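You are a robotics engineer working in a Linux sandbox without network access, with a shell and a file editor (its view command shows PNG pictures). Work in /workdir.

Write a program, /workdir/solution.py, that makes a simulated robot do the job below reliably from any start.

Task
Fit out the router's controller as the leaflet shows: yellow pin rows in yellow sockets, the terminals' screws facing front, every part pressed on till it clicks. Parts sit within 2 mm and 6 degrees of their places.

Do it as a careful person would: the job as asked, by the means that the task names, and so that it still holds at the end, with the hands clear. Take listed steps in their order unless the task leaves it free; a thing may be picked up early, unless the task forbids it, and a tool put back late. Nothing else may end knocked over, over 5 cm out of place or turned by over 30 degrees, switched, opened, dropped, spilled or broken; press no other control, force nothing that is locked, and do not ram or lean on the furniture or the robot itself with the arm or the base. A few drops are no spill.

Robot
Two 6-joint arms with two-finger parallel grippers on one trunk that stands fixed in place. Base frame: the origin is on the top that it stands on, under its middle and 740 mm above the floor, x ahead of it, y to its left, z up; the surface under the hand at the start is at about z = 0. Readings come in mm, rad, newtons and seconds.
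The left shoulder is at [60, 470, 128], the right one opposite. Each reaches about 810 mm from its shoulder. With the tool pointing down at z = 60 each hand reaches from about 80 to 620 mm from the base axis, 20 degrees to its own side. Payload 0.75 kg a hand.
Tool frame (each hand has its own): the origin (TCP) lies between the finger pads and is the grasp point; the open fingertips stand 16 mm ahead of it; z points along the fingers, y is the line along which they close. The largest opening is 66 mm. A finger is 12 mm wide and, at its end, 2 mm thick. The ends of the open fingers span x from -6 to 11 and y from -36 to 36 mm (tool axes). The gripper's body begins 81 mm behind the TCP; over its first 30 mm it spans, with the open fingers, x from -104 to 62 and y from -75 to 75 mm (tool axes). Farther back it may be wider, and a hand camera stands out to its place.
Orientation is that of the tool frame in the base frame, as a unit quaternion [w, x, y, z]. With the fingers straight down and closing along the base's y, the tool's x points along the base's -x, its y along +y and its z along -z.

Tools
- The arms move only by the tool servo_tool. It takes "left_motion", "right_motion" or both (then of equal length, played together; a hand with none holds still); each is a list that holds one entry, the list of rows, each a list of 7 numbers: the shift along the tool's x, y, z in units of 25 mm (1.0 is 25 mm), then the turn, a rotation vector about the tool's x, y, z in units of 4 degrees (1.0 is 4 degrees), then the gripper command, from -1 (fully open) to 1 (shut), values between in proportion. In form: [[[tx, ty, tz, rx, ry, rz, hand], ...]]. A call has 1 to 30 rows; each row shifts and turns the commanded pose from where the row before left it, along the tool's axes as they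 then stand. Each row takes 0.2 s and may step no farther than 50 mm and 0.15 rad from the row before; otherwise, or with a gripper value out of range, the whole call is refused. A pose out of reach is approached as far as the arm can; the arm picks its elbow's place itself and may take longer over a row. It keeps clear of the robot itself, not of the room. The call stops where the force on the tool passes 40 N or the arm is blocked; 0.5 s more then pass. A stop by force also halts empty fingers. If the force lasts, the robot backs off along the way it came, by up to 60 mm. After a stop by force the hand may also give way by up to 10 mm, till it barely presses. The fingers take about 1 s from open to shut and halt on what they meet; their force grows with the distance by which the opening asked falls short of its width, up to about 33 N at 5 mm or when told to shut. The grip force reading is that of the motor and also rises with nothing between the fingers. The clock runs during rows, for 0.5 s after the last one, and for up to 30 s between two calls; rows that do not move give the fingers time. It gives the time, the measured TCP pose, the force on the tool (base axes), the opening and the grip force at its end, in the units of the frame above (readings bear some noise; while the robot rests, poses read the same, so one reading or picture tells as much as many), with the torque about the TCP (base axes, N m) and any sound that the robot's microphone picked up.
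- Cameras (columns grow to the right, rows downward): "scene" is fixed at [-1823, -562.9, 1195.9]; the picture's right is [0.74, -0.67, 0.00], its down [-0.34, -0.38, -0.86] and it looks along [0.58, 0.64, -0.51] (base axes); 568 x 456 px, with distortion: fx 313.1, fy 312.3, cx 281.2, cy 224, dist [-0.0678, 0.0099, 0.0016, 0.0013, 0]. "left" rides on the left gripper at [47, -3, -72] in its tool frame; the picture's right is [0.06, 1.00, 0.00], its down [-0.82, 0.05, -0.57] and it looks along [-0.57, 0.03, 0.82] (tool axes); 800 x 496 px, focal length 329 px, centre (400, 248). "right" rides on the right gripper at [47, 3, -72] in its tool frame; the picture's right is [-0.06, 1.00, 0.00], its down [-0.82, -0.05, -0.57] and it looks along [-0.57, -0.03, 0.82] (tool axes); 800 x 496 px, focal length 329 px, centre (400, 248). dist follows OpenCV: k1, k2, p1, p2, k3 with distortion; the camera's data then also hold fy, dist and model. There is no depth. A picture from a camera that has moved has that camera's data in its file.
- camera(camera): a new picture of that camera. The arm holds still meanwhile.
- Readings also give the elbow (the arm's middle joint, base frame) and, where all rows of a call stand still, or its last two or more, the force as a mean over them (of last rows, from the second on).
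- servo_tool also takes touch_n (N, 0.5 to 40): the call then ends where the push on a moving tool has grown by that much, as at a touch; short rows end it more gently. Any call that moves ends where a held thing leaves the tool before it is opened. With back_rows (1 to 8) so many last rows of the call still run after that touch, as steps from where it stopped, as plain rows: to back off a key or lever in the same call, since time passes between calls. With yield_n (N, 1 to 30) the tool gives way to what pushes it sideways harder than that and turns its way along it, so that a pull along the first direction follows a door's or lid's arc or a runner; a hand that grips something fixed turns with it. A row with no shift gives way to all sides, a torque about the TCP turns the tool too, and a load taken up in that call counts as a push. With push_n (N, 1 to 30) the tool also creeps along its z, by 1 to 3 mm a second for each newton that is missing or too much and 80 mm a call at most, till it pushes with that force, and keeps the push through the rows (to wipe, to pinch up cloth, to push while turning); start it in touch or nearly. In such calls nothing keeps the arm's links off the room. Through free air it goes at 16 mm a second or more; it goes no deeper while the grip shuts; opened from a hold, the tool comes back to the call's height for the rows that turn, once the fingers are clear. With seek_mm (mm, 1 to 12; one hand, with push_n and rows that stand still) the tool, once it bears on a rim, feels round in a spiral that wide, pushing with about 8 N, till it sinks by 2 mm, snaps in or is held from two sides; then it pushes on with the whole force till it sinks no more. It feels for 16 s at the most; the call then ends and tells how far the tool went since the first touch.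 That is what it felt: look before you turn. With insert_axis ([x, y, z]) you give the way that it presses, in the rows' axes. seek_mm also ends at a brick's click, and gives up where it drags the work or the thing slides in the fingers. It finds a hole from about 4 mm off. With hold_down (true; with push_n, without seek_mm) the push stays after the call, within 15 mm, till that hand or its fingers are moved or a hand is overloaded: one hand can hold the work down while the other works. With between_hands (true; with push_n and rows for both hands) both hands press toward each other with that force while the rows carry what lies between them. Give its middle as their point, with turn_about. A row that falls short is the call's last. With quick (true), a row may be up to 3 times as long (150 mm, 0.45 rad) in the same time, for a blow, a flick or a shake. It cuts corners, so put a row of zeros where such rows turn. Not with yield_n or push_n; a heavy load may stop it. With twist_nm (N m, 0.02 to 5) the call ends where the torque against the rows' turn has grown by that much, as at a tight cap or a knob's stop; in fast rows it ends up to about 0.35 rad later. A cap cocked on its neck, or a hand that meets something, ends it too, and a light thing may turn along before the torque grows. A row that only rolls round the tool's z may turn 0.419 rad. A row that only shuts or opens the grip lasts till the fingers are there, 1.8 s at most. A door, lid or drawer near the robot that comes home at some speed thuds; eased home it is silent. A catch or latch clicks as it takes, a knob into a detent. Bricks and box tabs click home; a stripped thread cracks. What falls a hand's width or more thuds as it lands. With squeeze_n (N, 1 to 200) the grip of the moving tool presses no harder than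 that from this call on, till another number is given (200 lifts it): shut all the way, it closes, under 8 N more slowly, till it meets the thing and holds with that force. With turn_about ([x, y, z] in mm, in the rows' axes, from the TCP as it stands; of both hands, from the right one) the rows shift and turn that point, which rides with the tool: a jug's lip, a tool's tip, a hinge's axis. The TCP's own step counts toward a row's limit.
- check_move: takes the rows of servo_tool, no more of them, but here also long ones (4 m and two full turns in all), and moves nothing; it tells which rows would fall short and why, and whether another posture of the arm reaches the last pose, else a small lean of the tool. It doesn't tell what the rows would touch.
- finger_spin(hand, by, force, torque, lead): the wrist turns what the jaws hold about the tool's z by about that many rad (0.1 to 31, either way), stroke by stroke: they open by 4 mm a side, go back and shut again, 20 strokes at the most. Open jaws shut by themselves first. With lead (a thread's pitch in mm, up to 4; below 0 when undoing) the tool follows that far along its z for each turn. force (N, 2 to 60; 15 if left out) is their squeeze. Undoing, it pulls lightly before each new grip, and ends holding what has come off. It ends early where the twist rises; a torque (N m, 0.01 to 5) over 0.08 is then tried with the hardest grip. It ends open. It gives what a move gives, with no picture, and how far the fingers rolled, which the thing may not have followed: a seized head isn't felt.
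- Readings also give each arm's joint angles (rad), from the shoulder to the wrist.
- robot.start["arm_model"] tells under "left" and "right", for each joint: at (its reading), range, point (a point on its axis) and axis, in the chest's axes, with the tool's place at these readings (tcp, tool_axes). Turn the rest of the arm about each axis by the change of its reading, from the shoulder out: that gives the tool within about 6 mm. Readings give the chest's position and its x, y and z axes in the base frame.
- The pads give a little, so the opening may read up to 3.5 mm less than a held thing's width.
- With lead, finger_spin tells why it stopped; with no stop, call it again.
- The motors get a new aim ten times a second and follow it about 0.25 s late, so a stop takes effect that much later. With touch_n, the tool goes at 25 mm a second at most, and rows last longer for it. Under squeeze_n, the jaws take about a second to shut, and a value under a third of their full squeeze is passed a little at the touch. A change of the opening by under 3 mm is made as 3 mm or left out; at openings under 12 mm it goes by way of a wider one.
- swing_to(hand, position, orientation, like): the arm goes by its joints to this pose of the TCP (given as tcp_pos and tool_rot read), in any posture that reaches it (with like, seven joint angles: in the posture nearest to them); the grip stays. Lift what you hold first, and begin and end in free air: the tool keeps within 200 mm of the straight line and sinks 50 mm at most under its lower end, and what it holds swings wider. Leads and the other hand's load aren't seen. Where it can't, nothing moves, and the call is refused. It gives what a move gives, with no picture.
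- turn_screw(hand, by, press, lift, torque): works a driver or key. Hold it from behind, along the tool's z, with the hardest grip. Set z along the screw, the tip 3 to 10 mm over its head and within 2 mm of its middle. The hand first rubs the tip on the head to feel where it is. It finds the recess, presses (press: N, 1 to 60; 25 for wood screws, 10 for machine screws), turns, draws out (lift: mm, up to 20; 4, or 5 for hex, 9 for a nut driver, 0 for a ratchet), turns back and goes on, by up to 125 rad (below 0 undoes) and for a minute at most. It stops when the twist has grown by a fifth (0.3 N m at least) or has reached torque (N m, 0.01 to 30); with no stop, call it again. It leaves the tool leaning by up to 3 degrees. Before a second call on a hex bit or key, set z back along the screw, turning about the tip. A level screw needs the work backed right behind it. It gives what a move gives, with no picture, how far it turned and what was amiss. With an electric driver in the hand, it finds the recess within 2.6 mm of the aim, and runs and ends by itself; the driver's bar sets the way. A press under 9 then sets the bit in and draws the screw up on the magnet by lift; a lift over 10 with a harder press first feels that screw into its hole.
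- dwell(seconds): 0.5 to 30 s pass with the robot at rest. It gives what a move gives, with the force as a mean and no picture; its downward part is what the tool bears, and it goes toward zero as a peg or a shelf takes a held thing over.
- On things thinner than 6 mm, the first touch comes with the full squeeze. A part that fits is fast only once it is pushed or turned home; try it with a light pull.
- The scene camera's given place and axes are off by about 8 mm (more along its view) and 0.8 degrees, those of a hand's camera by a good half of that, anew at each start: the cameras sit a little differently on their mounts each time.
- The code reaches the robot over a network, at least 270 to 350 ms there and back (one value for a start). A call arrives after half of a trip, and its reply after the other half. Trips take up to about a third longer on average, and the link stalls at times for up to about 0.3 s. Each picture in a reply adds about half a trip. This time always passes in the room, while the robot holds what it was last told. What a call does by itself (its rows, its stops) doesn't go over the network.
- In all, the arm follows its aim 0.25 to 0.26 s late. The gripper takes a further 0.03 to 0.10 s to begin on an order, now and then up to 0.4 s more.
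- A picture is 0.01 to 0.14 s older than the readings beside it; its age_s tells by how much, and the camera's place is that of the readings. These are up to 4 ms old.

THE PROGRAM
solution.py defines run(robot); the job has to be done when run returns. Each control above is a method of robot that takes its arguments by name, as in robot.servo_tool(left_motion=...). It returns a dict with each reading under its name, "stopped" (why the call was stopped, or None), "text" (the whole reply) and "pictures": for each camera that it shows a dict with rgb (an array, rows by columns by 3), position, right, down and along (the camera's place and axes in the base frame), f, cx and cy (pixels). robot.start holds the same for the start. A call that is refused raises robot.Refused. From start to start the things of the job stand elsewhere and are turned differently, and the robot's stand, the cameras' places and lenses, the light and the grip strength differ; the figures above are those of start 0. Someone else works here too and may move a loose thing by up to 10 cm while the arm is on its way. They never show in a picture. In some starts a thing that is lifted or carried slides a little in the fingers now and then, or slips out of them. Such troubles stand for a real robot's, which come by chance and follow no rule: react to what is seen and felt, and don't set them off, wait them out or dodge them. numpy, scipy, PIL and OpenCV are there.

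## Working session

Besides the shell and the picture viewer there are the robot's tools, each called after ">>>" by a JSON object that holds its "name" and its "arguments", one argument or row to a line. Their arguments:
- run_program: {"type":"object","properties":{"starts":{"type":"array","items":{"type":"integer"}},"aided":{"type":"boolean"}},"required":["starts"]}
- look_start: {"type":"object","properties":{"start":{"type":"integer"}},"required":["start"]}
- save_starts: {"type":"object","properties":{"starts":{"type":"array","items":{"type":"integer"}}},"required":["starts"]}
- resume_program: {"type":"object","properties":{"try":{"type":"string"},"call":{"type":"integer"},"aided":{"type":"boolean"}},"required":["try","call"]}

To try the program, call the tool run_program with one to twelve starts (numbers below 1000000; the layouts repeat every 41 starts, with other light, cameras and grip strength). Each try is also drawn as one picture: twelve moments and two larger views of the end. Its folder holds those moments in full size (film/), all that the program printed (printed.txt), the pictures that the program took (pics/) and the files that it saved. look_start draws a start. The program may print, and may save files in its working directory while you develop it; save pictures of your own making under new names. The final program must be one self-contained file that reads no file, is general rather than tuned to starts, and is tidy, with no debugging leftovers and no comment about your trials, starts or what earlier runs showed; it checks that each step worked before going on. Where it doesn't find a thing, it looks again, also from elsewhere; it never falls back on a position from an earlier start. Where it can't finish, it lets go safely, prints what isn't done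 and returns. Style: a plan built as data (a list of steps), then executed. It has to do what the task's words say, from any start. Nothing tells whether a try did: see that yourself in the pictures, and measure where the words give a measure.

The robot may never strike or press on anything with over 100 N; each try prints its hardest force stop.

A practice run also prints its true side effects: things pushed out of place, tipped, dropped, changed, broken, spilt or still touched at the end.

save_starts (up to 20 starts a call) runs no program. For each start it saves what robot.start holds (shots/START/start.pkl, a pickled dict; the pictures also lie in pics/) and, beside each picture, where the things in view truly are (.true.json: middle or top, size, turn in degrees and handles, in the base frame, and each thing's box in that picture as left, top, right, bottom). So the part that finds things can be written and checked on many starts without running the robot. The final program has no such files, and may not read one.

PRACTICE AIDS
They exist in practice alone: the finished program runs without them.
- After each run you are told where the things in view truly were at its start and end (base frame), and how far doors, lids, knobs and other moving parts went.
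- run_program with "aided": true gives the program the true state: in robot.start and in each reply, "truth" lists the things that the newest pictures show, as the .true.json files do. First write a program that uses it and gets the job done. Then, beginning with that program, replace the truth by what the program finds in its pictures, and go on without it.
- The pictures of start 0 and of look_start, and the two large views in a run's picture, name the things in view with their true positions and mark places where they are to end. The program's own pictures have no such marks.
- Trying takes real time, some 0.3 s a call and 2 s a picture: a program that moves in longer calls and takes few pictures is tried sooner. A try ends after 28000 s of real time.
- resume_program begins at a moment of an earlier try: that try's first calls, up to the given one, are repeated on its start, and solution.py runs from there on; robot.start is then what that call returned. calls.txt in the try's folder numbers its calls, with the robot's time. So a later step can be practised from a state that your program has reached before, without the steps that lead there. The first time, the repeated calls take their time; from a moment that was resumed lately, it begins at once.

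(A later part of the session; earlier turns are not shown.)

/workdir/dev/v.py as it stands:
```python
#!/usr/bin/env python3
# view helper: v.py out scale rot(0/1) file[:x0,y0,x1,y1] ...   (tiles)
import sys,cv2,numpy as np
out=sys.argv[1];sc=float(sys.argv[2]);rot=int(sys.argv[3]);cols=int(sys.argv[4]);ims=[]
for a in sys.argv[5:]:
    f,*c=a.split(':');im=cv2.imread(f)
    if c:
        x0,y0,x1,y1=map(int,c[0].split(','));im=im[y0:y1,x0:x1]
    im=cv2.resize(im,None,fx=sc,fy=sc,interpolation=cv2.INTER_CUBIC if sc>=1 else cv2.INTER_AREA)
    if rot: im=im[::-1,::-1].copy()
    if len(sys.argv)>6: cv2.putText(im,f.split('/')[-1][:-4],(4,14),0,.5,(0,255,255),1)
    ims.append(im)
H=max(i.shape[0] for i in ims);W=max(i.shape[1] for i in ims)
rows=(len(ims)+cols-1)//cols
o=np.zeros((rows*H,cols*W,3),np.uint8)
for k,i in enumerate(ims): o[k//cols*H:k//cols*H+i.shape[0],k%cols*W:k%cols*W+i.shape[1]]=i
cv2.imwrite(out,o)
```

>>> {"name": "run_program", "arguments": {
  "starts": [1]
}}

```text
start 1: the program ran to its end; ended at 151 s after 109 calls; force stops 0; side effects: none; picture: runs/005_start1/film.png
truly, at the start (base frame, mm): stepper driver middle [318.0, 17.0, 7.0], turned 100.0 degrees; processor module middle [324.0, 157.0, 18.0], turned -39.0 degrees; fuse middle [299.0, 301.0, 2.0], turned 44.0 degrees; motor terminal middle [322.0, 105.0, 21.0], turned -117.0 degrees; cover middle [97.0, -255.0, 8.0], turned 147.0 degrees; fan middle [319.0, -274.0, 14.0], turned -85.0 degrees; speed knob middle [400.0, -179.0, 9.0], turned -1.0 degrees; controller leaflet middle [550.0, -163.0, 133.0], turned -86.0 degrees
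truly, at the end (base frame, mm): stepper driver middle [182.0, 218.0, 11.0], turned -4.0 degrees; stepper driver middle [318.0, 17.0, 7.0], turned 100.0 degrees; stepper driver middle [278.0, 238.0, 11.0], turned -100.0 degrees; processor module middle [324.0, 157.0, 18.0], turned -39.0 degrees; relay middle [140.0, -16.0, 8.0], turned 28.0 degrees; fuse middle [299.0, 301.0, 2.0], turned 44.0 degrees; motor terminal middle [276.0, 134.0, 21.0], turned -81.0 degrees; motor terminal middle [229.0, 165.0, 21.0], turned -107.0 degrees; motor terminal middle [322.0, 105.0, 21.0], turned -117.0 degrees; power terminal middle [238.0, -32.0, 16.0], turned -121.0 degrees; cover middle [97.0, -255.0, 8.0], turned 147.0 degrees; fan middle [319.0, -274.0, 14.0], turned -85.0 degrees; controller leaflet middle [550.0, -163.0, 133.0], turned -86.0 degrees
ft t 92.4 cmd [242.1 -90.2 132.2] err [-59.7  90.3 -46.2] [ -3.97 -32.31 -19.75] F [0.5, -6.4, 1.0] None 1.19
pic 67 board 0.93
left t 95.5 cmd [288.  -25.7 179.2] err [-73.1  78.8 -35.1] [ -2.7  -32.26 -20.78] F [2.2, -11.4, 1.3] None 1.11
pic 69 board 1.19
left t 98.8 cmd [ 267.  -155.8  200.1] err [-116.2  107.3  -43.9] [ -5.8  -31.58 -25.39] F [1.2, 9.3, -0.1] None 1.84
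pic 71 board 0.98
left t 101.5 cmd [ 250.  -109.8  152.2] err [-71.4  98.4 -59.3] [ -3.98 -31.13 -25.63] F [0.5, -13.9, -0.6] None 1.13
pic 73 board 1.1
left t 104.0 cmd [318.9 -85.2  95.4] err [-49.9  58.8  -1.2] [ -5.71 -31.92 -25.38] F [-7.5, 17.6, -2.6] None 0.92
pic 75 board 0.84
left t 106.9 cmd [300. 200. 280.] err [-12.1  73.9 -33.3] [ -5.62 -31.25 -25.16] F [3.8, -5.6, 4.8] None 1.16
right t 108.5 cmd [ 300. -250.  250.] err [39.2 -7.7 -1.4] [ 0.69  3.67 11.02] F [-8.4, -5.1, -5.3] None 1.17
left t 109.8 cmd [300. 250. 250.] err [ 23.5  66.  -22.7] [ -5.97 -31.61 -25.17] F [1.8, -2.8, 5.0] None 0.71
left t 113.2 cmd [300. 110. 230.] err [-27.5  78.7 -26.9] [ -5.72 -31.45 -24.94] F [-6.7, 2.4, -3.0] None 1.99
right t 115.8 cmd [300. -90. 200.] err [ 7.1 -8.5  2.8] [ 0.34  3.44 11.13] F [-6.0, -10.0, -4.1] None 1.8
pic 81 hand 1.16
pic 82 own 1.05
right t 119.4 cmd [300. -90. 200.] err [ 7.6 -6.3  2.2] [ 0.7   3.5  11.45] F [-4.8, -5.1, -1.9] None 1.11
pic 84 hand 1.0
pic 85 own 0.75
right t 122.9 cmd [300. -90. 200.] err [ 8.8 -5.8  2. ] [ 0.75  3.14 11.58] F [-1.0, -1.9, 0.9] None 0.99
pic 87 hand 0.89
pic 88 own 0.94
right t 126.5 cmd [300. -90. 200.] err [ 9.1 -5.8  1.7] [ 0.81  3.25 11.44] F [0.0, -0.9, 1.4] None 1.0
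pic 90 hand 1.12
pic 91 own 0.88
right t 129.9 cmd [300. -90. 200.] err [ 9.  -5.6  1.2] [ 0.89  3.16 11.44] F [-0.1, 0.9, 1.9] None 0.98
pic 93 hand 0.86
pic 94 own 0.88
right t 133.3 cmd [300. -90. 200.] err [ 8.7 -6.1  1.6] [ 0.65  3.41 11.44] F [-7.6, -9.1, -4.4] None 0.84
pic 96 hand 1.12
pic 97 own 0.88
right t 137.3 cmd [300. -90. 200.] err [ 8.9 -5.4  1. ] [ 0.79  3.4  10.92] F [-3.2, -4.8, -1.7] None 1.44
pic 99 hand 0.96
pic 100 own 1.09
right t 141.2 cmd [300. -90. 200.] err [ 9.4 -6.1  0.8] [ 0.57  3.33 11.02] F [-2.7, -6.3, -3.0] None 1.65
pic 102 hand 1.2
pic 103 own 0.97
right t 145.8 cmd [300. -90. 200.] err [ 9.4 -5.6  0.6] [ 0.7  3.4 11.1] F [-0.5, -0.4, -0.6] None 2.11
pic 105 hand 0.97
pic 106 own 1.07
right t 149.7 cmd [300. -90. 200.] err [ 9.3 -5.7  0.4] [ 0.57  3.33 11.28] F [-3.6, -3.4, -2.0] None 1.63
pic 108 hand 1.22
pic 109 own 1.17
```

```bash
cd /workdir; ls runs/005*; cat runs/005*/printed.txt | head -130
```

```text
calls.txt
film
film.png
log.pkl
pics
printed.txt
solution.py
left t 1.7 cmd [300. 400. 280.] err [ 4.4 -1.6 -0.4] [-0.23  0.   -0.11] F [7.3, -2.0, 4.5] None 0.64
right t 3.5 cmd [ 258.1 -104.9  152.2] err [ 2.   1.  -7.6] [-0.92  0.34  0.  ] F [7.7, 11.2, 3.0] None 0.63
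pic 3 board 0.86
right t 6.0 cmd [ 307.5 -112.5  124.8] err [-1.  -0.7  3.3] [ 0.39 -0.45  0.13] F [-10.7, -10.2, -2.2] None 0.75
pic 5 board 1.18
right t 8.9 cmd [245.  -85.6 117. ] err [ 3.1 -0.7 -6.5] [-0.91  0.41 -0.12] F [4.5, 11.6, 0.4] None 0.96
pic 7 board 0.84
right t 11.6 cmd [ 282.1 -121.3  120. ] err [-1.9 -1.8 -3.2] [-0.29  0.1  -0.3 ] F [-5.1, -4.8, -3.7] None 0.84
pic 9 board 1.28
right t 14.5 cmd [289.6 -62.  131.1] err [ 1.5 -0.9  3.4] [ 0.25 -0.34 -0.34] F [-9.3, -17.2, -4.4] None 0.94
pic 11 board 0.87
right t 17.2 cmd [ 284.5 -124.6  123.7] err [ 0.   1.3 -6.8] [-1.05  0.41 -0.16] F [7.4, 11.1, 0.7] None 0.94
pic 13 board 1.14
right t 19.9 cmd [ 251.6 -114.1  129.1] err [ 1.   0.2 -6.2] [-0.79  0.16 -0.48] F [4.0, 10.6, -0.4] None 0.88
pic 15 board 0.94
right t 23.0 cmd [ 295.1 -160.7  131.9] err [ 0.1  1.2 -3.9] [-0.59  0.34  0.4 ] F [8.2, 9.5, 0.6] None 1.23
pic 17 board 1.59
right t 26.0 cmd [300.4 -51.1 102.3] err [-0.1 -6.3  5.9] [ 2.93 -0.21  1.71] F [-10.6, -20.6, -3.2] None 1.04
pic 19 board 0.91
right t 28.9 cmd [284.1 -63.1 116.7] err [ -0.3  -6.3 -12.1] [1.43 0.56 1.98] F [8.4, 13.6, -0.8] None 0.97
pic 21 board 1.03
right t 31.8 cmd [ 250.7 -103.4  123.7] err [ 1.6 -7.6 -7.8] [1.7  0.14 1.65] F [5.0, 9.6, -0.5] None 0.99
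pic 23 board 0.85
right t 34.7 cmd [ 280.2 -134.8  126.8] err [ 1.4 -6.1 -6.9] [2.25 0.53 1.99] F [6.6, 6.9, 0.1] None 0.94
pic 25 board 1.07
right t 37.4 cmd [278.5 -86.7 133.2] err [ -0.5 -10.3   2.8] [ 3.08 -0.49  1.7 ] F [-5.9, -10.6, -3.0] None 1.09
pic 27 board 0.78
right t 39.6 cmd [269.3 -78.2 132.2] err [  5.  -10.4  -7.4] [-0.73  4.12 11.18] F [6.2, 11.1, 1.3] None 0.66
pic 29 board 1.01
right t 42.7 cmd [299.6 -26.3 179.2] err [-4.5 -6.3  2.5] [ 0.75  2.89 10.89] F [-9.9, -17.7, -6.6] None 1.03
pic 31 board 1.03
right t 46.2 cmd [ 281.7 -172.4  200.1] err [27.4 -3.7 -8. ] [-0.07  4.25 10.94] F [9.3, 7.9, 0.6] None 1.1
pic 33 board 1.16
right t 48.9 cmd [243.1 -91.4 152.2] err [  5.7 -18.1   5.3] [ 0.69  3.21 11.25] F [-4.6, -8.1, -3.8] None 0.86
pic 35 board 0.94
right t 51.4 cmd [ 315.8 -103.7   95.4] err [ 4.6 -1.2 -0.3] [ 0.66  3.04 11.35] F [-11.3, -11.6, -2.1] None 1.02
pic 37 board 1.16
right t 53.7 cmd [ 300. -200.  280.] err [ 35.4   0.2 -10.2] [ 0.23  4.59 11.02] F [5.7, 6.6, 2.5] None 0.78
right t 55.5 cmd [ 300. -400.  280.] err [ 75.5   2.5 -11.2] [ 1.15  4.59 11.25] F [10.5, 2.2, 5.6] None 0.67
left t 58.9 cmd [253.6 -86.3 152.2] err [ 4.9 34.  12.5] [-0.34 -0.46 -0.11] F [0.6, -0.7, 2.3] None 1.35
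pic 41 board 1.18
left t 60.4 cmd [ 334.3 -102.3  124.8] err [-76.1  49.8  25.9] [  1.09 -29.88  -0.41] F [2.6, -8.3, 2.7] None 0.48
pic 43 board 0.88
left t 63.3 cmd [ 237.7 -103.3  117. ] err [-60.1  48.  -11.1] [ 2.000e-02 -2.977e+01 -1.100e-01] F [0.9, -5.4, 2.7] None 0.94
pic 45 board 0.94
left t 65.6 cmd [ 281.8 -133.1  120. ] err [-81.   58.    3.4] [ -0.65 -35.95 -10.44] F [-0.7, 12.4, -1.1] None 0.7
pic 47 board 1.13
left t 68.5 cmd [285.  -63.3 131.1] err [-75.6  57.9  -7.2] [  1.29 -35.31 -10.84] F [1.6, -13.1, 0.6] None 0.97
pic 49 board 0.97
left t 71.2 cmd [ 266.8 -106.   123.7] err [-71.1  64.6  -5.9] [ -0.66 -34.97 -11.79] F [-0.2, 15.0, -2.1] None 0.89
pic 51 board 1.11
left t 72.7 cmd [228.4 -90.1 129.1] err [-32.8  48.6 -11.1] [ 21.04 -16.93 -38.34] F [-0.2, 12.7, -2.2] None 0.43
pic 53 board 0.85
left t 74.7 cmd [ 296.8 -158.8  131.9] err [-98.5  78.  -18.7] [ -3.68 -32.85 -20.34] F [-1.9, 18.9, -3.2] None 0.86
pic 55 board 0.9
left t 78.2 cmd [300.8 -65.6 102.3] err [-50.   66.  -21.3] [ -2.64 -31.39 -20.63] F [3.9, -9.3, -2.0] None 1.32
pic 57 board 1.23
left t 81.1 cmd [285.2 -71.3 116.7] err [-55.4  77.5 -29.5] [ -2.75 -31.89 -20.12] F [-0.7, 3.6, -2.8] None 0.92
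pic 59 board 1.08
left t 84.0 cmd [263.4 -83.3 123.7] err [-57.8  86.5 -33.2] [ -3.52 -32.54 -20.01] F [-1.1, 11.2, -1.0] None 1.1
pic 61 board 1.1
left t 86.9 cmd [ 267.  -152.7  126.8] err [-83.8  88.1 -35.2] [ -3.84 -32.55 -20.26] F [1.3, 8.8, 1.2] None 1.19
pic 63 board 0.91
left t 89.7 cmd [272.1 -92.2 133.2] err [-68.6  82.2 -42.8] [ -1.9  -32.46 -20.4 ] F [0.3, -13.2, -0.9] None 1.12
pic 65 board 1.23
left t 92.4 cmd [242.1 -90.2 132.2] err [-59.7  90.3 -46.2] [ -3.97 -32.31 -19.75] F [0.5, -6.4, 1.0] None 1.19
pic 67 board 0.93
left t 95.5 cmd [288.  -25.7 179.2] err [-73.1  78.8 -35.1] [ -2.7  -32.26 -20.78] F [2.2, -11.4, 1.3] None 1.11
pic 69 board 1.19
left t 98.8 cmd [ 267.  -155.8  200.1] err [-116.2  107.3  -43.9] [ -5.8  -31.58 -25.39] F [1.2, 9.3, -0.1] None 1.84
pic 71 board 0.98
left t 101.5 cmd [ 250.  -109.8  152.2] err [-71.4  98.4 -59.3] [ -3.98 -31.13 -25.63] F [0.5, -13.9, -0.6] None 1.13
pic 73 board 1.1
left t 104.0 cmd [318.9 -85.2  95.4] err [-49.9  58.8  -1.2] [ -5.71 -31.92 -25.38] F [-7.5, 17.6, -2.6] None 0.92
pic 75 board 0.84
left t 106.9 cmd [300. 200. 280.] err [-12.1  73.9 -33.3] [ -5.62 -31.25 -25.16] F [3.8, -5.6, 4.8] None 1.16
right t 108.5 cmd [ 300. -250.  250.] err [39.2 -7.7 -1.4] [ 0.69  3.67 11.02] F [-8.4, -5.1, -5.3] None 1.17
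left t 109.8 cmd [300. 250. 250.] err [ 23.5  66.  -22.7] [ -5.97 -31.61 -25.17] F [1.8, -2.8, 5.0] None 0.71
left t 113.2 cmd [300. 110. 230.] err [-27.5  78.7 -26.9] [ -5.72 -31.45 -24.94] F [-6.7, 2.4, -3.0] None 1.99
right t 115.8 cmd [300. -90. 200.] err [ 7.1 -8.5  2.8] [ 0.34  3.44 11.13] F [-6.0, -10.0, -4.1] None 1.8
pic 81 hand 1.16
pic 82 own 1.05
right t 119.4 cmd [300. -90. 200.] err [ 7.6 -6.3  2.2] [ 0.7   3.5  11.45] F [-4.8, -5.1, -1.9] None 1.11
pic 84 hand 1.0
pic 85 own 0.75
right t 122.9 cmd [300. -90. 200.] err [ 8.8 -5.8  2. ] [ 0.75  3.14 11.58] F [-1.0, -1.9, 0.9] None 0.99
pic 87 hand 0.89
pic 88 own 0.94
right t 126.5 cmd [300. -90. 200.] err [ 9.1 -5.8  1.7] [ 0.81  3.25 11.44] F [0.0, -0.9, 1.4] None 1.0
pic 90 hand 1.12
pic 91 own 0.88
right t 129.9 cmd [300. -90. 200.] err [ 9.  -5.6  1.2] [ 0.89  3.16 11.44] F [-0.1, 0.9, 1.9] None 0.98
pic 93 hand 0.86
pic 94 own 0.88
right t 133.3 cmd [300. -90. 200.] err [ 8.7 -6.1  1.6] [ 0.65  3.41 11.44] F [-7.6, -9.1, -4.4] None 0.84
pic 96 hand 1.12
pic 97 own 0.88
right t 137.3 cmd [300. -90. 200.] err [ 8.9 -5.4  1. ] [ 0.79  3.4  10.92] F [-3.2, -4.8, -1.7] None 1.44
pic 99 hand 0.96
pic 100 own 1.09
right t 141.2 cmd [300. -90. 200.] err [ 9.4 -6.1  0.8] [ 0.57  3.33 11.02] F [-2.7, -6.3, -3.0] None 1.65
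pic 102 hand 1.2
pic 103 own 0.97
right t 145.8 cmd [300. -90. 200.] err [ 9.4 -5.6  0.6] [ 0.7  3.4 11.1] F [-0.5, -0.4, -0.6] None 2.11
pic 105 hand 0.97
pic 106 own 1.07
right t 149.7 cmd [300. -90. 200.] err [ 9.3 -5.7  0.4] [ 0.57  3.33 11.28] F [-3.6, -3.4, -2.0] None 1.63
pic 108 hand 1.22
pic 109 own 1.17
```

```bash
cd /workdir; python3 -c "
import pickle
L=pickle.load(open('runs/005_start1/log.pkl','rb'))
base=set(k for k in L[1]['o'])
for i,e in enumerate(L):
    if e['kind']=='move':
        ex=[l for l in e['o']['text'].split('\n') if not l.split(':')[0] in base and 'allow' not in l]
        ek=[k for k in e['o'] if k not in base]
        if ex or ek: print(i,e['side'],ex,ek,e['o'][e['side']+'_joint angles'])
print(L[1]['o'].keys())
print(L[0]['o']['arm_model'])
"
```

```text
2 right ['left_mean force: [7.36, -2.9, 4.26]', 'right_mean force: [6.54, 10.84, 1.3]'] ['left_mean force', 'right_mean force', "right joints allow a turn about the tool's z of"] [1.072, 0.232, 0.0, 1.546, -0.002, 1.381, 1.072]
4 right ['left_mean force: [6.84, -2.38, 4.02]', 'right_mean force: [-9.64, -9.55, -2.71]'] ['left_mean force', 'right_mean force', "right joints allow a turn about the tool's z of"] [0.801, 0.524, 0.0, 1.237, 0.372, 1.744, 0.792]
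6 right ['left_mean force: [5.8, -2.23, 3.42]', 'right_mean force: [4.59, 11.37, -0.15]'] ['left_mean force', 'right_mean force', "right joints allow a turn about the tool's z of"] [1.229, 0.236, 0.0, 1.681, -0.267, 1.164, 1.326]
8 right ['left_mean force: [4.99, -2.03, 2.1]', 'right_mean force: [-3.36, -2.85, -3.71]'] ['left_mean force', 'right_mean force', "right joints allow a turn about the tool's z of"] [0.888, 0.169, 0.0, 1.756, 0.269, 1.14, 0.265]
10 right ['left_mean force: [4.47, -1.95, 1.7]', 'right_mean force: [-7.89, -14.49, -3.1]'] ['left_mean force', 'right_mean force', "right joints allow a turn about the tool's z of"] [1.054, 0.682, 0.0, 0.89, 0.002, 1.911, 0.012]
12 right ['left_mean force: [3.82, -1.62, 1.06]', 'right_mean force: [6.29, 10.52, 0.39]'] ['left_mean force', 'right_mean force', "right joints allow a turn about the tool's z of"] [0.998, 0.243, 0.0, 1.627, -0.003, 1.29, -0.571]
14 right ['left_mean force: [3.67, -1.34, 1.31]', 'right_mean force: [3.82, 10.98, 0.46]'] ['left_mean force', 'right_mean force', "right joints allow a turn about the tool's z of"] [1.255, 0.187, 0.0, 1.733, -0.393, 1.236, -0.738]
16 right ['left_mean force: [3.04, -1.29, 0.67]', 'right_mean force: [7.72, 8.23, 0.12]'] ['left_mean force', 'right_mean force', "right joints allow a turn about the tool's z of"] [0.773, 0.086, 0.0, 1.836, 0.323, 1.141, -0.775]
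18 right ['right hand out of reach, approached as far as the arm can: row 8 (row 8: joint 5 at its end (1 is at the shoulder); short by 6.0 mm and 0.052 rad)'] ['right hand out of reach, approached as far as the arm can', "right joints allow a turn about the tool's z of"] [1.07, 0.951, 0.0, 0.531, -0.077, 2.185, 0.239]
20 right ['left_mean force: [2.83, -1.21, 0.62]', 'right_mean force: [9.4, 17.03, 0.76]'] ['left_mean force', 'right_mean force', "right joints allow a turn about the tool's z of"] [1.042, 0.712, 0.0, 0.956, 0.045, 1.89, 0.962]
22 right ['left_mean force: [2.55, -0.9, 0.61]', 'right_mean force: [5.83, 9.68, -0.03]'] ['left_mean force', 'right_mean force', "right joints allow a turn about the tool's z of"] [1.07, 0.199, 0.0, 1.693, 0.021, 1.225, 1.557]
24 right ['left_mean force: [2.25, -0.62, 0.67]', 'right_mean force: [7.33, 7.94, -0.01]'] ['left_mean force', 'right_mean force', "right joints allow a turn about the tool's z of"] [0.777, 0.016, 0.0, 2.014, 0.545, 0.881, 1.525]
26 right ['left_mean force: [2.39, -1.33, 0.4]', 'right_mean force: [-5.38, -9.75, -2.76]'] ['left_mean force', 'right_mean force', "right joints allow a turn about the tool's z of"] [1.031, 0.244, 0.0, 1.56, 0.024, 1.288, 2.566]
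28 right ['right hand out of reach, approached as far as the arm can: row 4 (row 4: joint 6 at its end (1 is at the shoulder); short by 2.0 mm and 0.07 rad)'] ['right hand out of reach, approached as far as the arm can', "right joints allow a turn about the tool's z of"] [1.103, 0.211, 0.0, 1.656, -0.106, 1.129, 3.056]
30 right ['left_mean force: [1.84, -0.73, 0.52]', 'right_mean force: [-8.33, -15.2, -5.42]'] ['left_mean force', 'right_mean force', "right joints allow a turn about the tool's z of"] [1.065, 0.827, 0.0, 0.449, 0.035, 2.128, 2.295]
32 right ['left_mean force: [2.0, -0.34, 0.43]', 'right_mean force: [9.07, 7.24, 1.21]'] ['left_mean force', 'right_mean force', "right joints allow a turn about the tool's z of"] [0.604, 0.096, 0.0, 1.663, 0.529, 1.461, 0.759]
34 right ['left_mean force: [1.92, -0.97, 0.43]', 'right_mean force: [-4.85, -8.71, -2.88]'] ['left_mean force', 'right_mean force', "right joints allow a turn about the tool's z of"] [1.061, 0.194, 0.0, 1.559, 0.054, 1.412, 0.855]
36 right ['left_mean force: [1.72, -0.38, 0.2]', 'right_mean force: [-10.37, -10.37, -1.63]'] ['left_mean force', 'right_mean force', "right joints allow a turn about the tool's z of"] [0.808, 0.691, 0.0, 1.077, 0.34, 1.84, 0.616]
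38 right [] ["right joints allow a turn about the tool's z of"] [0.749, 0.147, 0.0, 1.246, 0.056, 1.81, 0.567]
39 right [] ["right joints allow a turn about the tool's z of"] [0.209, -0.059, 0.0, 1.508, 0.03, 1.773, 0.017]
40 left ['left hand out of reach, approached as far as the arm can: row 12 (row 12: the arm is stretched; short by 36.0 mm and 0.0 rad)'] ['left hand out of reach, approached as far as the arm can'] [1.21, 0.925, 0.0, 0.293, -0.007, 1.915, 1.204]
42 left ['left hand out of reach, approached as far as the arm can: row 1 (row 1: the arm is stretched; short by 21.0 mm and 0.122 rad)'] ['left hand out of reach, approached as far as the arm can'] [1.21, 0.948, 0.0, 0.3, -0.003, 1.913, 1.204]
44 left ['left_mean force: [0.17, -5.87, 1.9]', 'right_mean force: [6.83, 1.36, 2.04]'] ['left_mean force', 'right_mean force'] [1.614, 0.682, 0.0, 1.145, -0.792, 1.419, 1.782]
46 left ['left hand out of reach, approached as far as the arm can: row 4 (row 4: the arm is stretched; short by 6.0 mm and 0.07 rad)'] ['left hand out of reach, approached as far as the arm can'] [1.499, 1.042, 0.0, 0.311, -0.569, 1.899, 1.751]
48 left ['left_mean force: [1.57, -12.23, 0.14]', 'right_mean force: [6.61, 1.77, 2.76]'] ['left_mean force', 'right_mean force'] [1.384, 0.283, 0.0, 1.623, -0.386, 0.894, 2.34]
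50 left ['left_mean force: [0.28, 13.22, -1.88]', 'right_mean force: [5.86, 1.73, 2.13]'] ['left_mean force', 'right_mean force'] [1.525, 0.543, 0.0, 1.271, -0.63, 1.272, 3.058]
52 left ['left hand out of reach, approached as far as the arm can: row 1 (row 1: joint 6 at its end (1 is at the shoulder); short by 9.0 mm and 0.14 rad)'] ['left hand out of reach, approached as far as the arm can'] [1.525, 0.545, 0.0, 1.269, -0.63, 1.274, 3.058]
54 left ['left hand out of reach, approached as far as the arm can: row 3 (row 3: the arm is stretched; short by 4.0 mm and 0.035 rad)'] ['left hand out of reach, approached as far as the arm can'] [1.503, 1.019, 0.0, 0.386, -0.546, 1.831, 2.52]
56 left ['left_mean force: [4.7, -10.49, -1.67]', 'right_mean force: [4.5, 1.3, 1.58]'] ['left_mean force', 'right_mean force'] [1.124, 0.291, 0.0, 1.796, 0.307, 0.534, 1.157]
58 left ['left_mean force: [-1.04, 4.1, -3.91]', 'right_mean force: [4.3, 1.13, 1.36]'] ['left_mean force', 'right_mean force'] [1.229, 0.29, 0.0, 1.723, -0.03, 0.717, 0.84]
60 left ['left_mean force: [-0.47, 11.83, -0.71]', 'right_mean force: [3.61, 1.06, 0.62]'] ['left_mean force', 'right_mean force'] [1.475, 0.379, 0.0, 1.625, -0.632, 1.005, 0.902]
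62 left ['left_mean force: [0.26, 9.85, 0.68]', 'right_mean force: [3.67, 0.93, 0.83]'] ['left_mean force', 'right_mean force'] [1.555, 1.136, 0.0, 0.284, -0.675, 1.979, 0.049]
64 left ['left_mean force: [0.88, -12.49, -1.42]', 'right_mean force: [2.89, 0.57, 0.42]'] ['left_mean force', 'right_mean force'] [1.484, 0.431, 0.0, 1.538, -0.618, 1.061, -0.176]
66 left ['left_mean force: [0.63, -4.91, 0.99]', 'right_mean force: [2.91, 0.53, 0.21]'] ['left_mean force', 'right_mean force'] [1.613, 0.428, 0.0, 1.676, -0.935, 1.084, -0.354]
68 left ['left_mean force: [1.93, -11.17, 1.07]', 'right_mean force: [3.05, 0.84, 0.58]'] ['left_mean force', 'right_mean force'] [1.325, 0.098, 0.0, 1.796, -0.311, 0.908, -0.363]
70 left ['left hand out of reach, approached as far as the arm can: row 9 (row 9: the arm is stretched; short by 11.0 mm and 0.087 rad)'] ['left hand out of reach, approached as far as the arm can'] [1.578, 1.011, 0.0, 0.269, -0.579, 2.101, 0.6]
72 left ['left_mean force: [0.2, -12.79, -1.02]', 'right_mean force: [2.34, 0.6, 0.24]'] ['left_mean force', 'right_mean force'] [1.522, 0.393, 0.0, 1.583, -0.593, 1.016, 1.344]
74 left ['left_mean force: [-5.72, 14.75, -2.73]', 'right_mean force: [2.26, 0.91, 0.72]'] ['left_mean force', 'right_mean force'] [1.189, 0.696, 0.0, 0.963, -0.044, 1.475, 0.744]
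77 right [] ["right joints allow a turn about the tool's z of"] [0.627, 0.007, 0.0, 1.497, 0.044, 1.689, 0.435]
80 right ['left_mean force: [-6.24, 3.19, -1.88]', 'right_mean force: [-6.7, -10.4, -4.38]'] ['left_mean force', 'right_mean force', "right joints allow a turn about the tool's z of"] [0.962, 0.328, 0.0, 1.211, 0.051, 1.637, 0.768]
83 right ['left_mean force: [-4.96, 2.32, -1.01]', 'right_mean force: [-4.16, -5.43, -1.34]'] ['left_mean force', 'right_mean force', "right joints allow a turn about the tool's z of"] [0.962, 0.332, 0.0, 1.208, 0.054, 1.632, 1.288]
86 right ['left_mean force: [-3.97, 1.88, -0.29]', 'right_mean force: [-1.38, -2.22, 0.79]'] ['left_mean force', 'right_mean force', "right joints allow a turn about the tool's z of"] [0.962, 0.333, 0.0, 1.206, 0.052, 1.627, 1.808]
89 right ['left_mean force: [-3.28, 1.51, 0.55]', 'right_mean force: [-1.2, -2.27, 0.9]'] ['left_mean force', 'right_mean force', "right joints allow a turn about the tool's z of"] [0.96, 0.333, 0.0, 1.206, 0.052, 1.627, 2.334]
92 right ['left_mean force: [-2.55, 1.44, 0.29]', 'right_mean force: [0.0, 0.19, 2.42]'] ['left_mean force', 'right_mean force', "right joints allow a turn about the tool's z of"] [0.96, 0.335, 0.0, 1.208, 0.052, 1.625, 2.334]
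95 right ['left_mean force: [-2.19, 1.24, 0.54]', 'right_mean force: [-6.67, -9.57, -4.47]'] ['left_mean force', 'right_mean force', "right joints allow a turn about the tool's z of"] [0.96, 0.335, 0.0, 1.204, 0.054, 1.63, 2.334]
98 right ['left_mean force: [-2.1, 0.96, 0.26]', 'right_mean force: [-0.27, 0.29, 1.34]'] ['left_mean force', 'right_mean force', "right joints allow a turn about the tool's z of"] [0.96, 0.337, 0.0, 1.204, 0.056, 1.627, 1.555]
101 right ['left_mean force: [-1.25, 0.58, 0.54]', 'right_mean force: [-3.58, -5.23, -2.97]'] ['left_mean force', 'right_mean force', "right joints allow a turn about the tool's z of"] [0.96, 0.337, 0.0, 1.204, 0.051, 1.63, 0.77]
104 right ['left_mean force: [-1.43, 0.59, 0.5]', 'right_mean force: [-0.24, -0.51, 0.79]'] ['left_mean force', 'right_mean force', "right joints allow a turn about the tool's z of"] [0.96, 0.339, 0.0, 1.204, 0.051, 1.628, -0.016]
107 right ['left_mean force: [-1.08, 0.58, 0.57]', 'right_mean force: [-2.7, -3.37, -1.89]'] ['left_mean force', 'right_mean force', "right joints allow a turn about the tool's z of"] [0.96, 0.339, 0.0, 1.204, 0.051, 1.63, -0.806]
dict_keys(['stopped', 'text', 'time', 'left_tcp_pos', 'left_tool_rot', 'left_force', 'left_moment', 'left_opening', 'left_grip_force', 'left_joint angles', 'left_elbow', 'right_tcp_pos', 'right_tool_rot', 'right_force', 'right_moment', 'right_opening', 'right_grip_force', 'right_joint angles', 'right_elbow', "left joints allow a turn about the tool's z of", 'chest position', 'chest axes'])
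{'left': {'at': [0.70808, 0.1316, 0.0, 1.38405, -0.00052, 1.63974, 0.70599], 'range': [[-3.05433, 3.05433], [-1.81514, 1.22173], [0.0, 0.0], [0.03491, 3.10669], [-3.05433, 3.05433], [-1.8326, 2.19911], [-3.05433, 3.05433]], 'point': [[60.0, 470.0, -48.0], [60.0, 470.0, 0.0], [60.0, 470.0, 0.0], [134.7, 406.0, 289.6], [286.4, 276.1, 300.7], [362.3, 211.2, 306.2], [361.2, 212.2, 201.5]], 'axis': [[0.0, 0.0, -1.0], [0.6504, 0.7596, 0.0], [0.0, 0.0, 0.0], [0.6504, 0.7596, 0.0], [-0.7584, 0.6494, -0.0552], [0.6504, 0.7596, 0.0005], [0.0101, -0.0093, 0.9999]], 'slides': [False, False, False, False, False, False, False], 'tcp': [360.3, 213.0, 106.5], 'tool_axes': [[-1.0, 0.0012, 0.0094], [0.0013, 1.0, 0.0093], [-0.0093, 0.0093, -0.9999]]}, 'right': {'at': [0.92555, 0.41452, 0.0, 0.97302, 0.00087, 1.76924, 0.92398], 'range': [[-3.05433, 3.05433], [-1.81514, 1.22173], [0.0, 0.0], [0.03491, 3.10669], [-3.05433, 3.05433], [-1.8326, 2.19911], [-3.05433, 3.05433]], 'point': [[60.0, -470.0, -48.0], [60.0, -470.0, 0.0], [60.0, -470.0, 0.0], [165.4, -329.9, 250.6], [283.7, -172.8, 287.1], [342.9, -94.3, 305.3], [341.8, -95.5, 200.6]], 'axis': [[0.0, 0.0, 1.0], [-0.7989, 0.6014, 0.0], [0.0, 0.0, 0.0], [-0.7989, 0.6014, 0.0], [0.5914, 0.7855, 0.1822], [-0.799, 0.6013, 0.0009], [-0.0098, -0.0116, -0.9999]], 'slides': [False, False, False, False, False, False, False], 'tcp': [341.0, -96.6, 105.6], 'tool_axes': [[-1.0, -0.0008, 0.0091], [-0.0009, 0.9999, -0.0116], [-0.009, -0.0116, -0.9999]]}}
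```

```bash
cd /workdir; cat > dev/lv.py <<'EOF'
#!/usr/bin/env python3
# view pictures from a log: lv.py log out scale cols idx[:x0,y0,x1,y1] ... (upright; grid ticks in upright pixel coordinates)
import sys,cv2,numpy as np,pickle
def tile(ims,cols):
    H=max(i.shape[0] for i in ims);W=max(i.shape[1] for i in ims)
    o=np.zeros(((len(ims)+cols-1)//cols*H,cols*W,3),np.uint8)
    for k,i in enumerate(ims): o[k//cols*H:k//cols*H+i.shape[0],k%cols*W:k%cols*W+i.shape[1]]=i
    return o
if __name__=='__main__':
    L=pickle.load(open(sys.argv[1],'rb'));sc=float(sys.argv[3]);cols=int(sys.argv[4]);ims=[]
    for a in sys.argv[5:]:
        i,*c=a.split(':');im=L[int(i)]['pic']['rgb'][::-1,::-1,::-1].copy();x0=y0=0
        if len(c)>1: im=(255*(im/255.)**float(c[1])).astype(np.uint8)
        if c and c[0]:
            x0,y0,x1,y1=map(int,c[0].split(','));im=im[y0:y1,x0:x1]
        im=cv2.resize(im,None,fx=sc,fy=sc,interpolation=cv2.INTER_CUBIC if sc>=1 else cv2.INTER_AREA)
        cv2.putText(im,i,(4,24),0,.6,(0,255,255),1)
        ims.append(im)
    cv2.imwrite(sys.argv[2],tile(ims,cols))
EOF
python3 dev/lv.py runs/005_start1/log.pkl /tmp/v/a.png 0.66 3 3 5 7 9 11 13 15 17 19 21 23 25 27 29 31 33 35 37; python3 dev/lv.py runs/005_start1/log.pkl /tmp/v/b.png 0.8 3 81::.6 84::.6 87::.6 90::.6 93::.6 96::.6 99::.6 102::.6 105::.6 108::.6 94::.6 97::.6
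```

```text
(no output)
```

View /tmp/v/a.png

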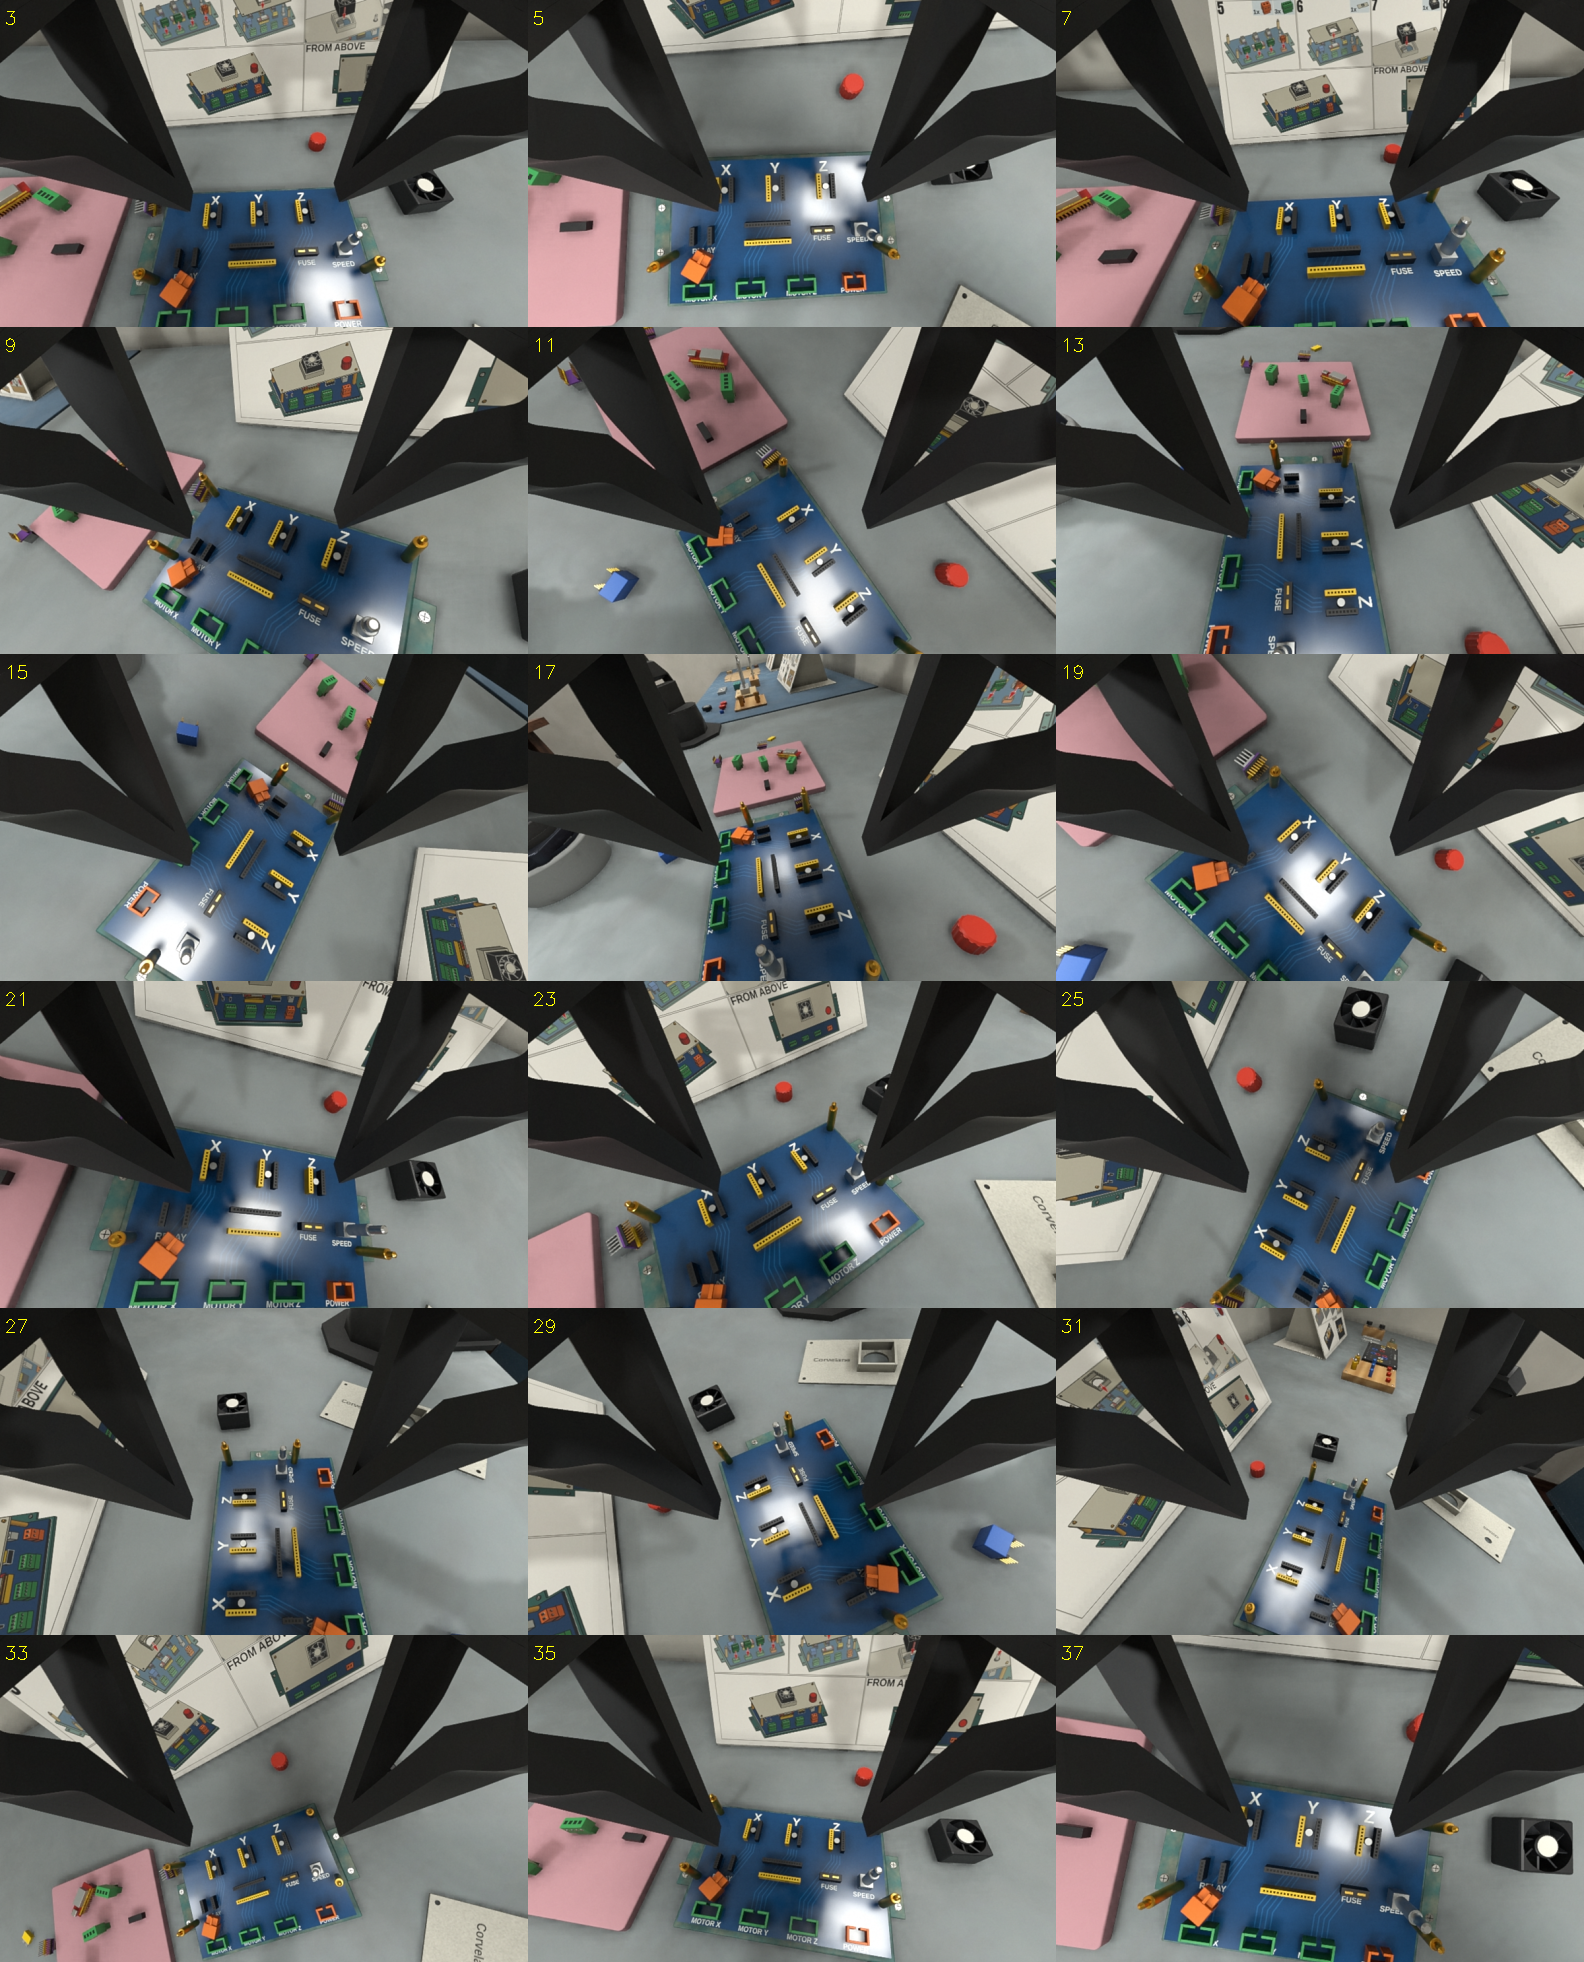

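View /tmp/v/b.png

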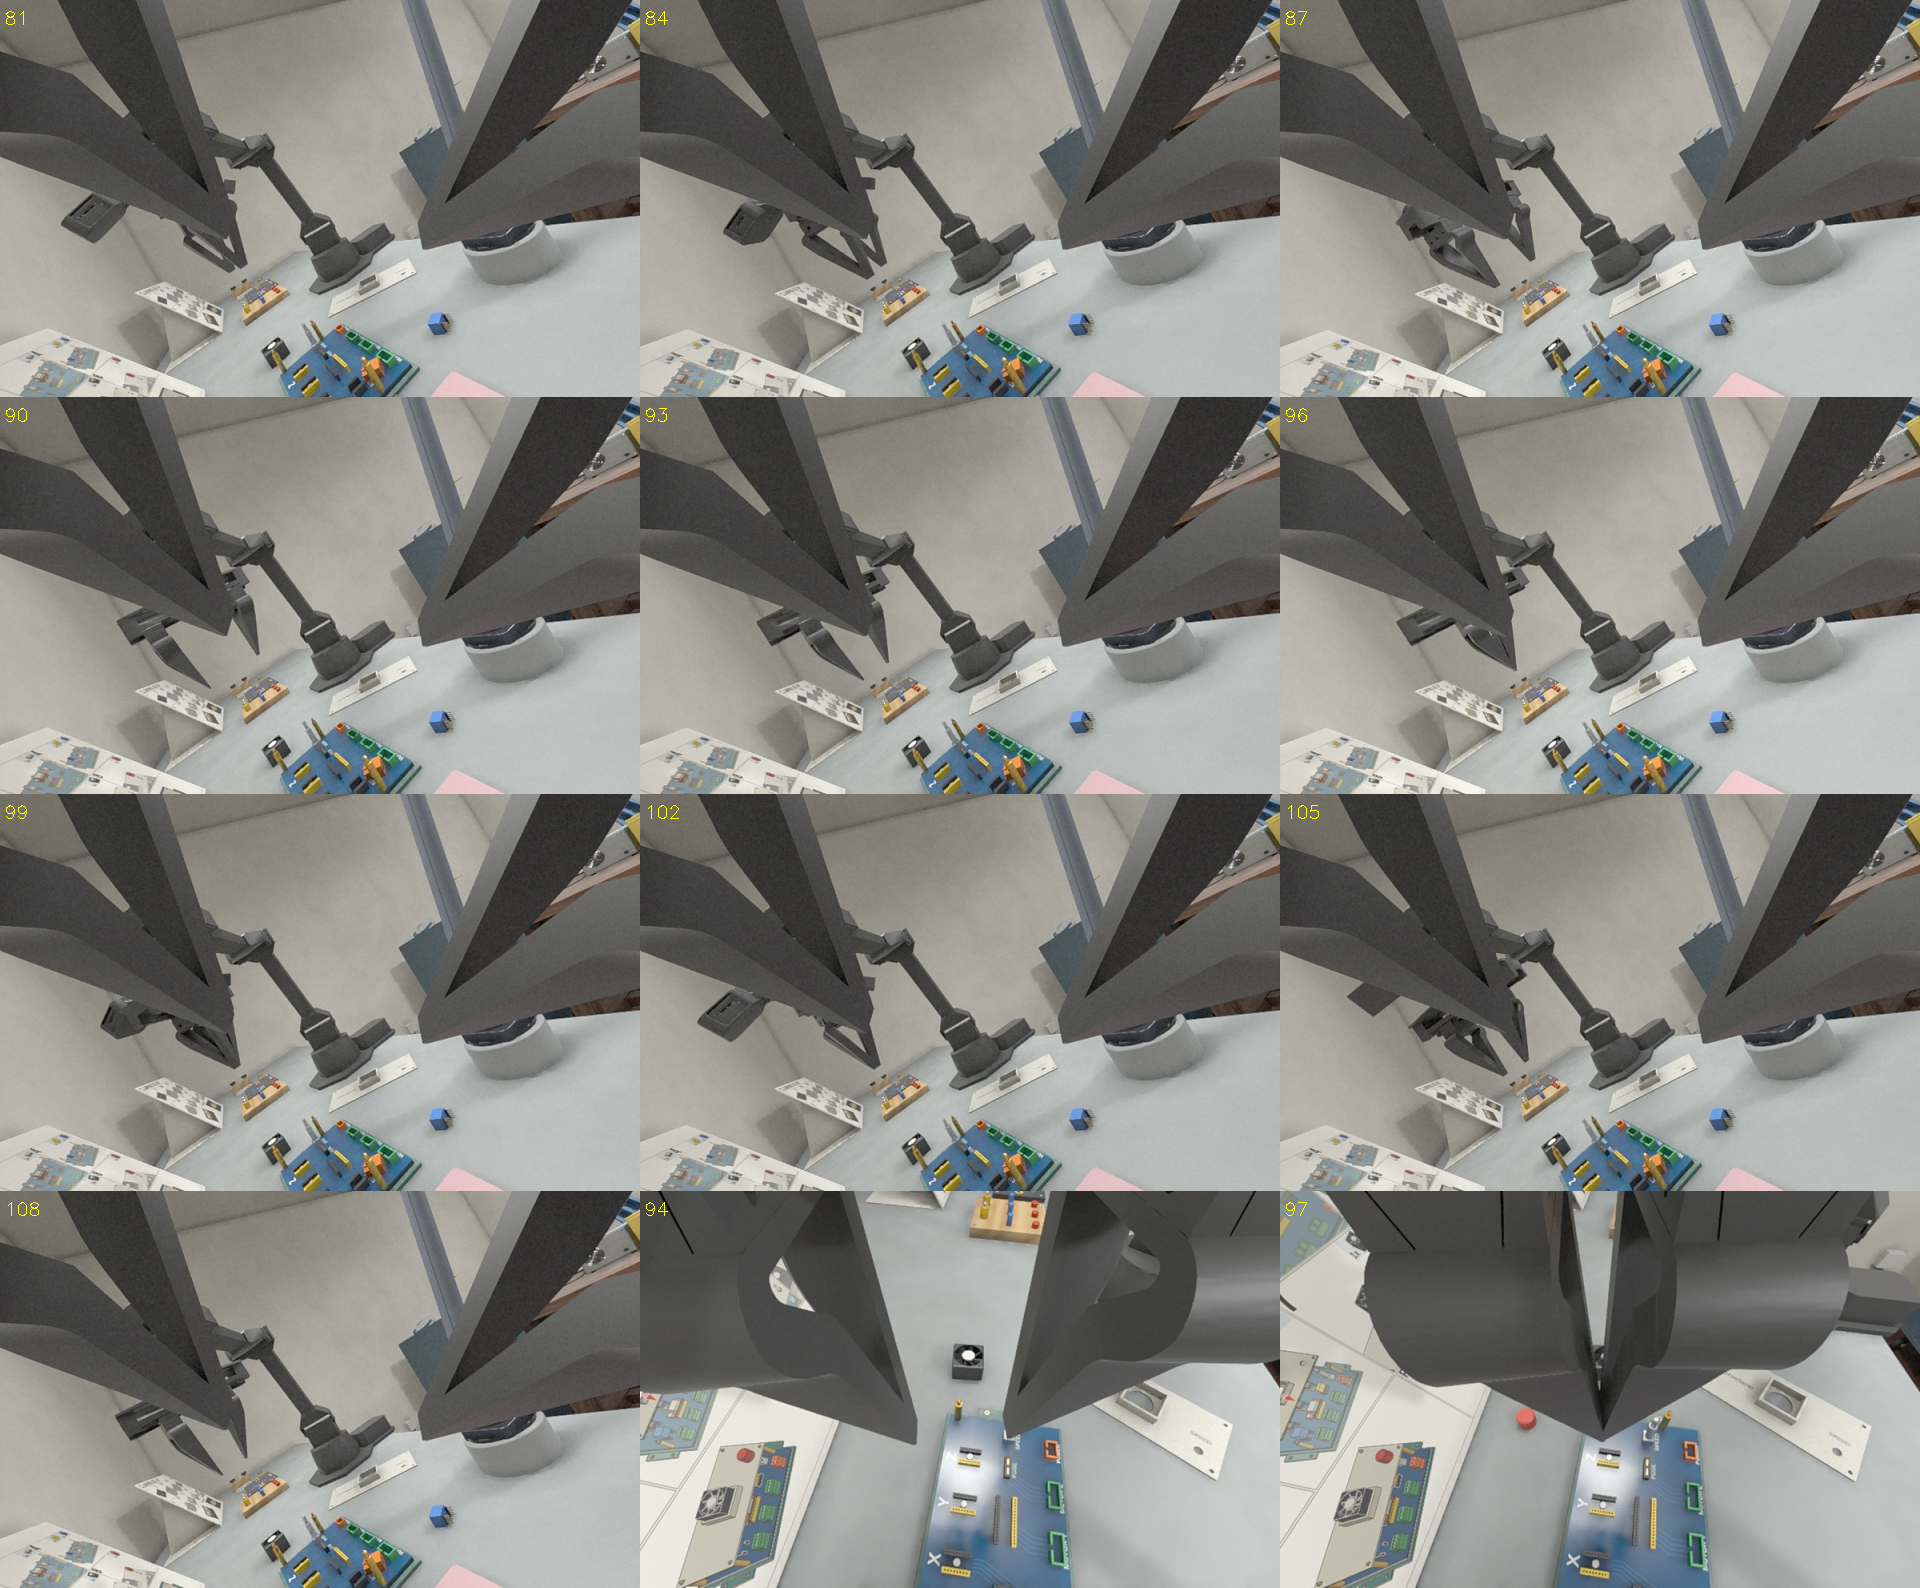

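```bash
cd /workdir; P=runs/004_start1/pics; python3 dev/v.py /tmp/v/a.png 2 1 1 $P/048_right.png; python3 dev/v.py /tmp/v/b.png 2 1 1 $P/039_right.png;python3 dev/v.py /tmp/v/c.png 2 1 1 $P/056_right.png; cat $P/029_right.json
```

```text
{"position": [257.7, -99.7, 174.1], "right": [0.0461, 0.9983, -0.0363], "down": [0.9989, -0.0458, 0.0103], "along": [0.0087, -0.0368, -0.9993], "f": 329.2, "cx": 400.0, "cy": 248.0, "age_s": 0.032}
```

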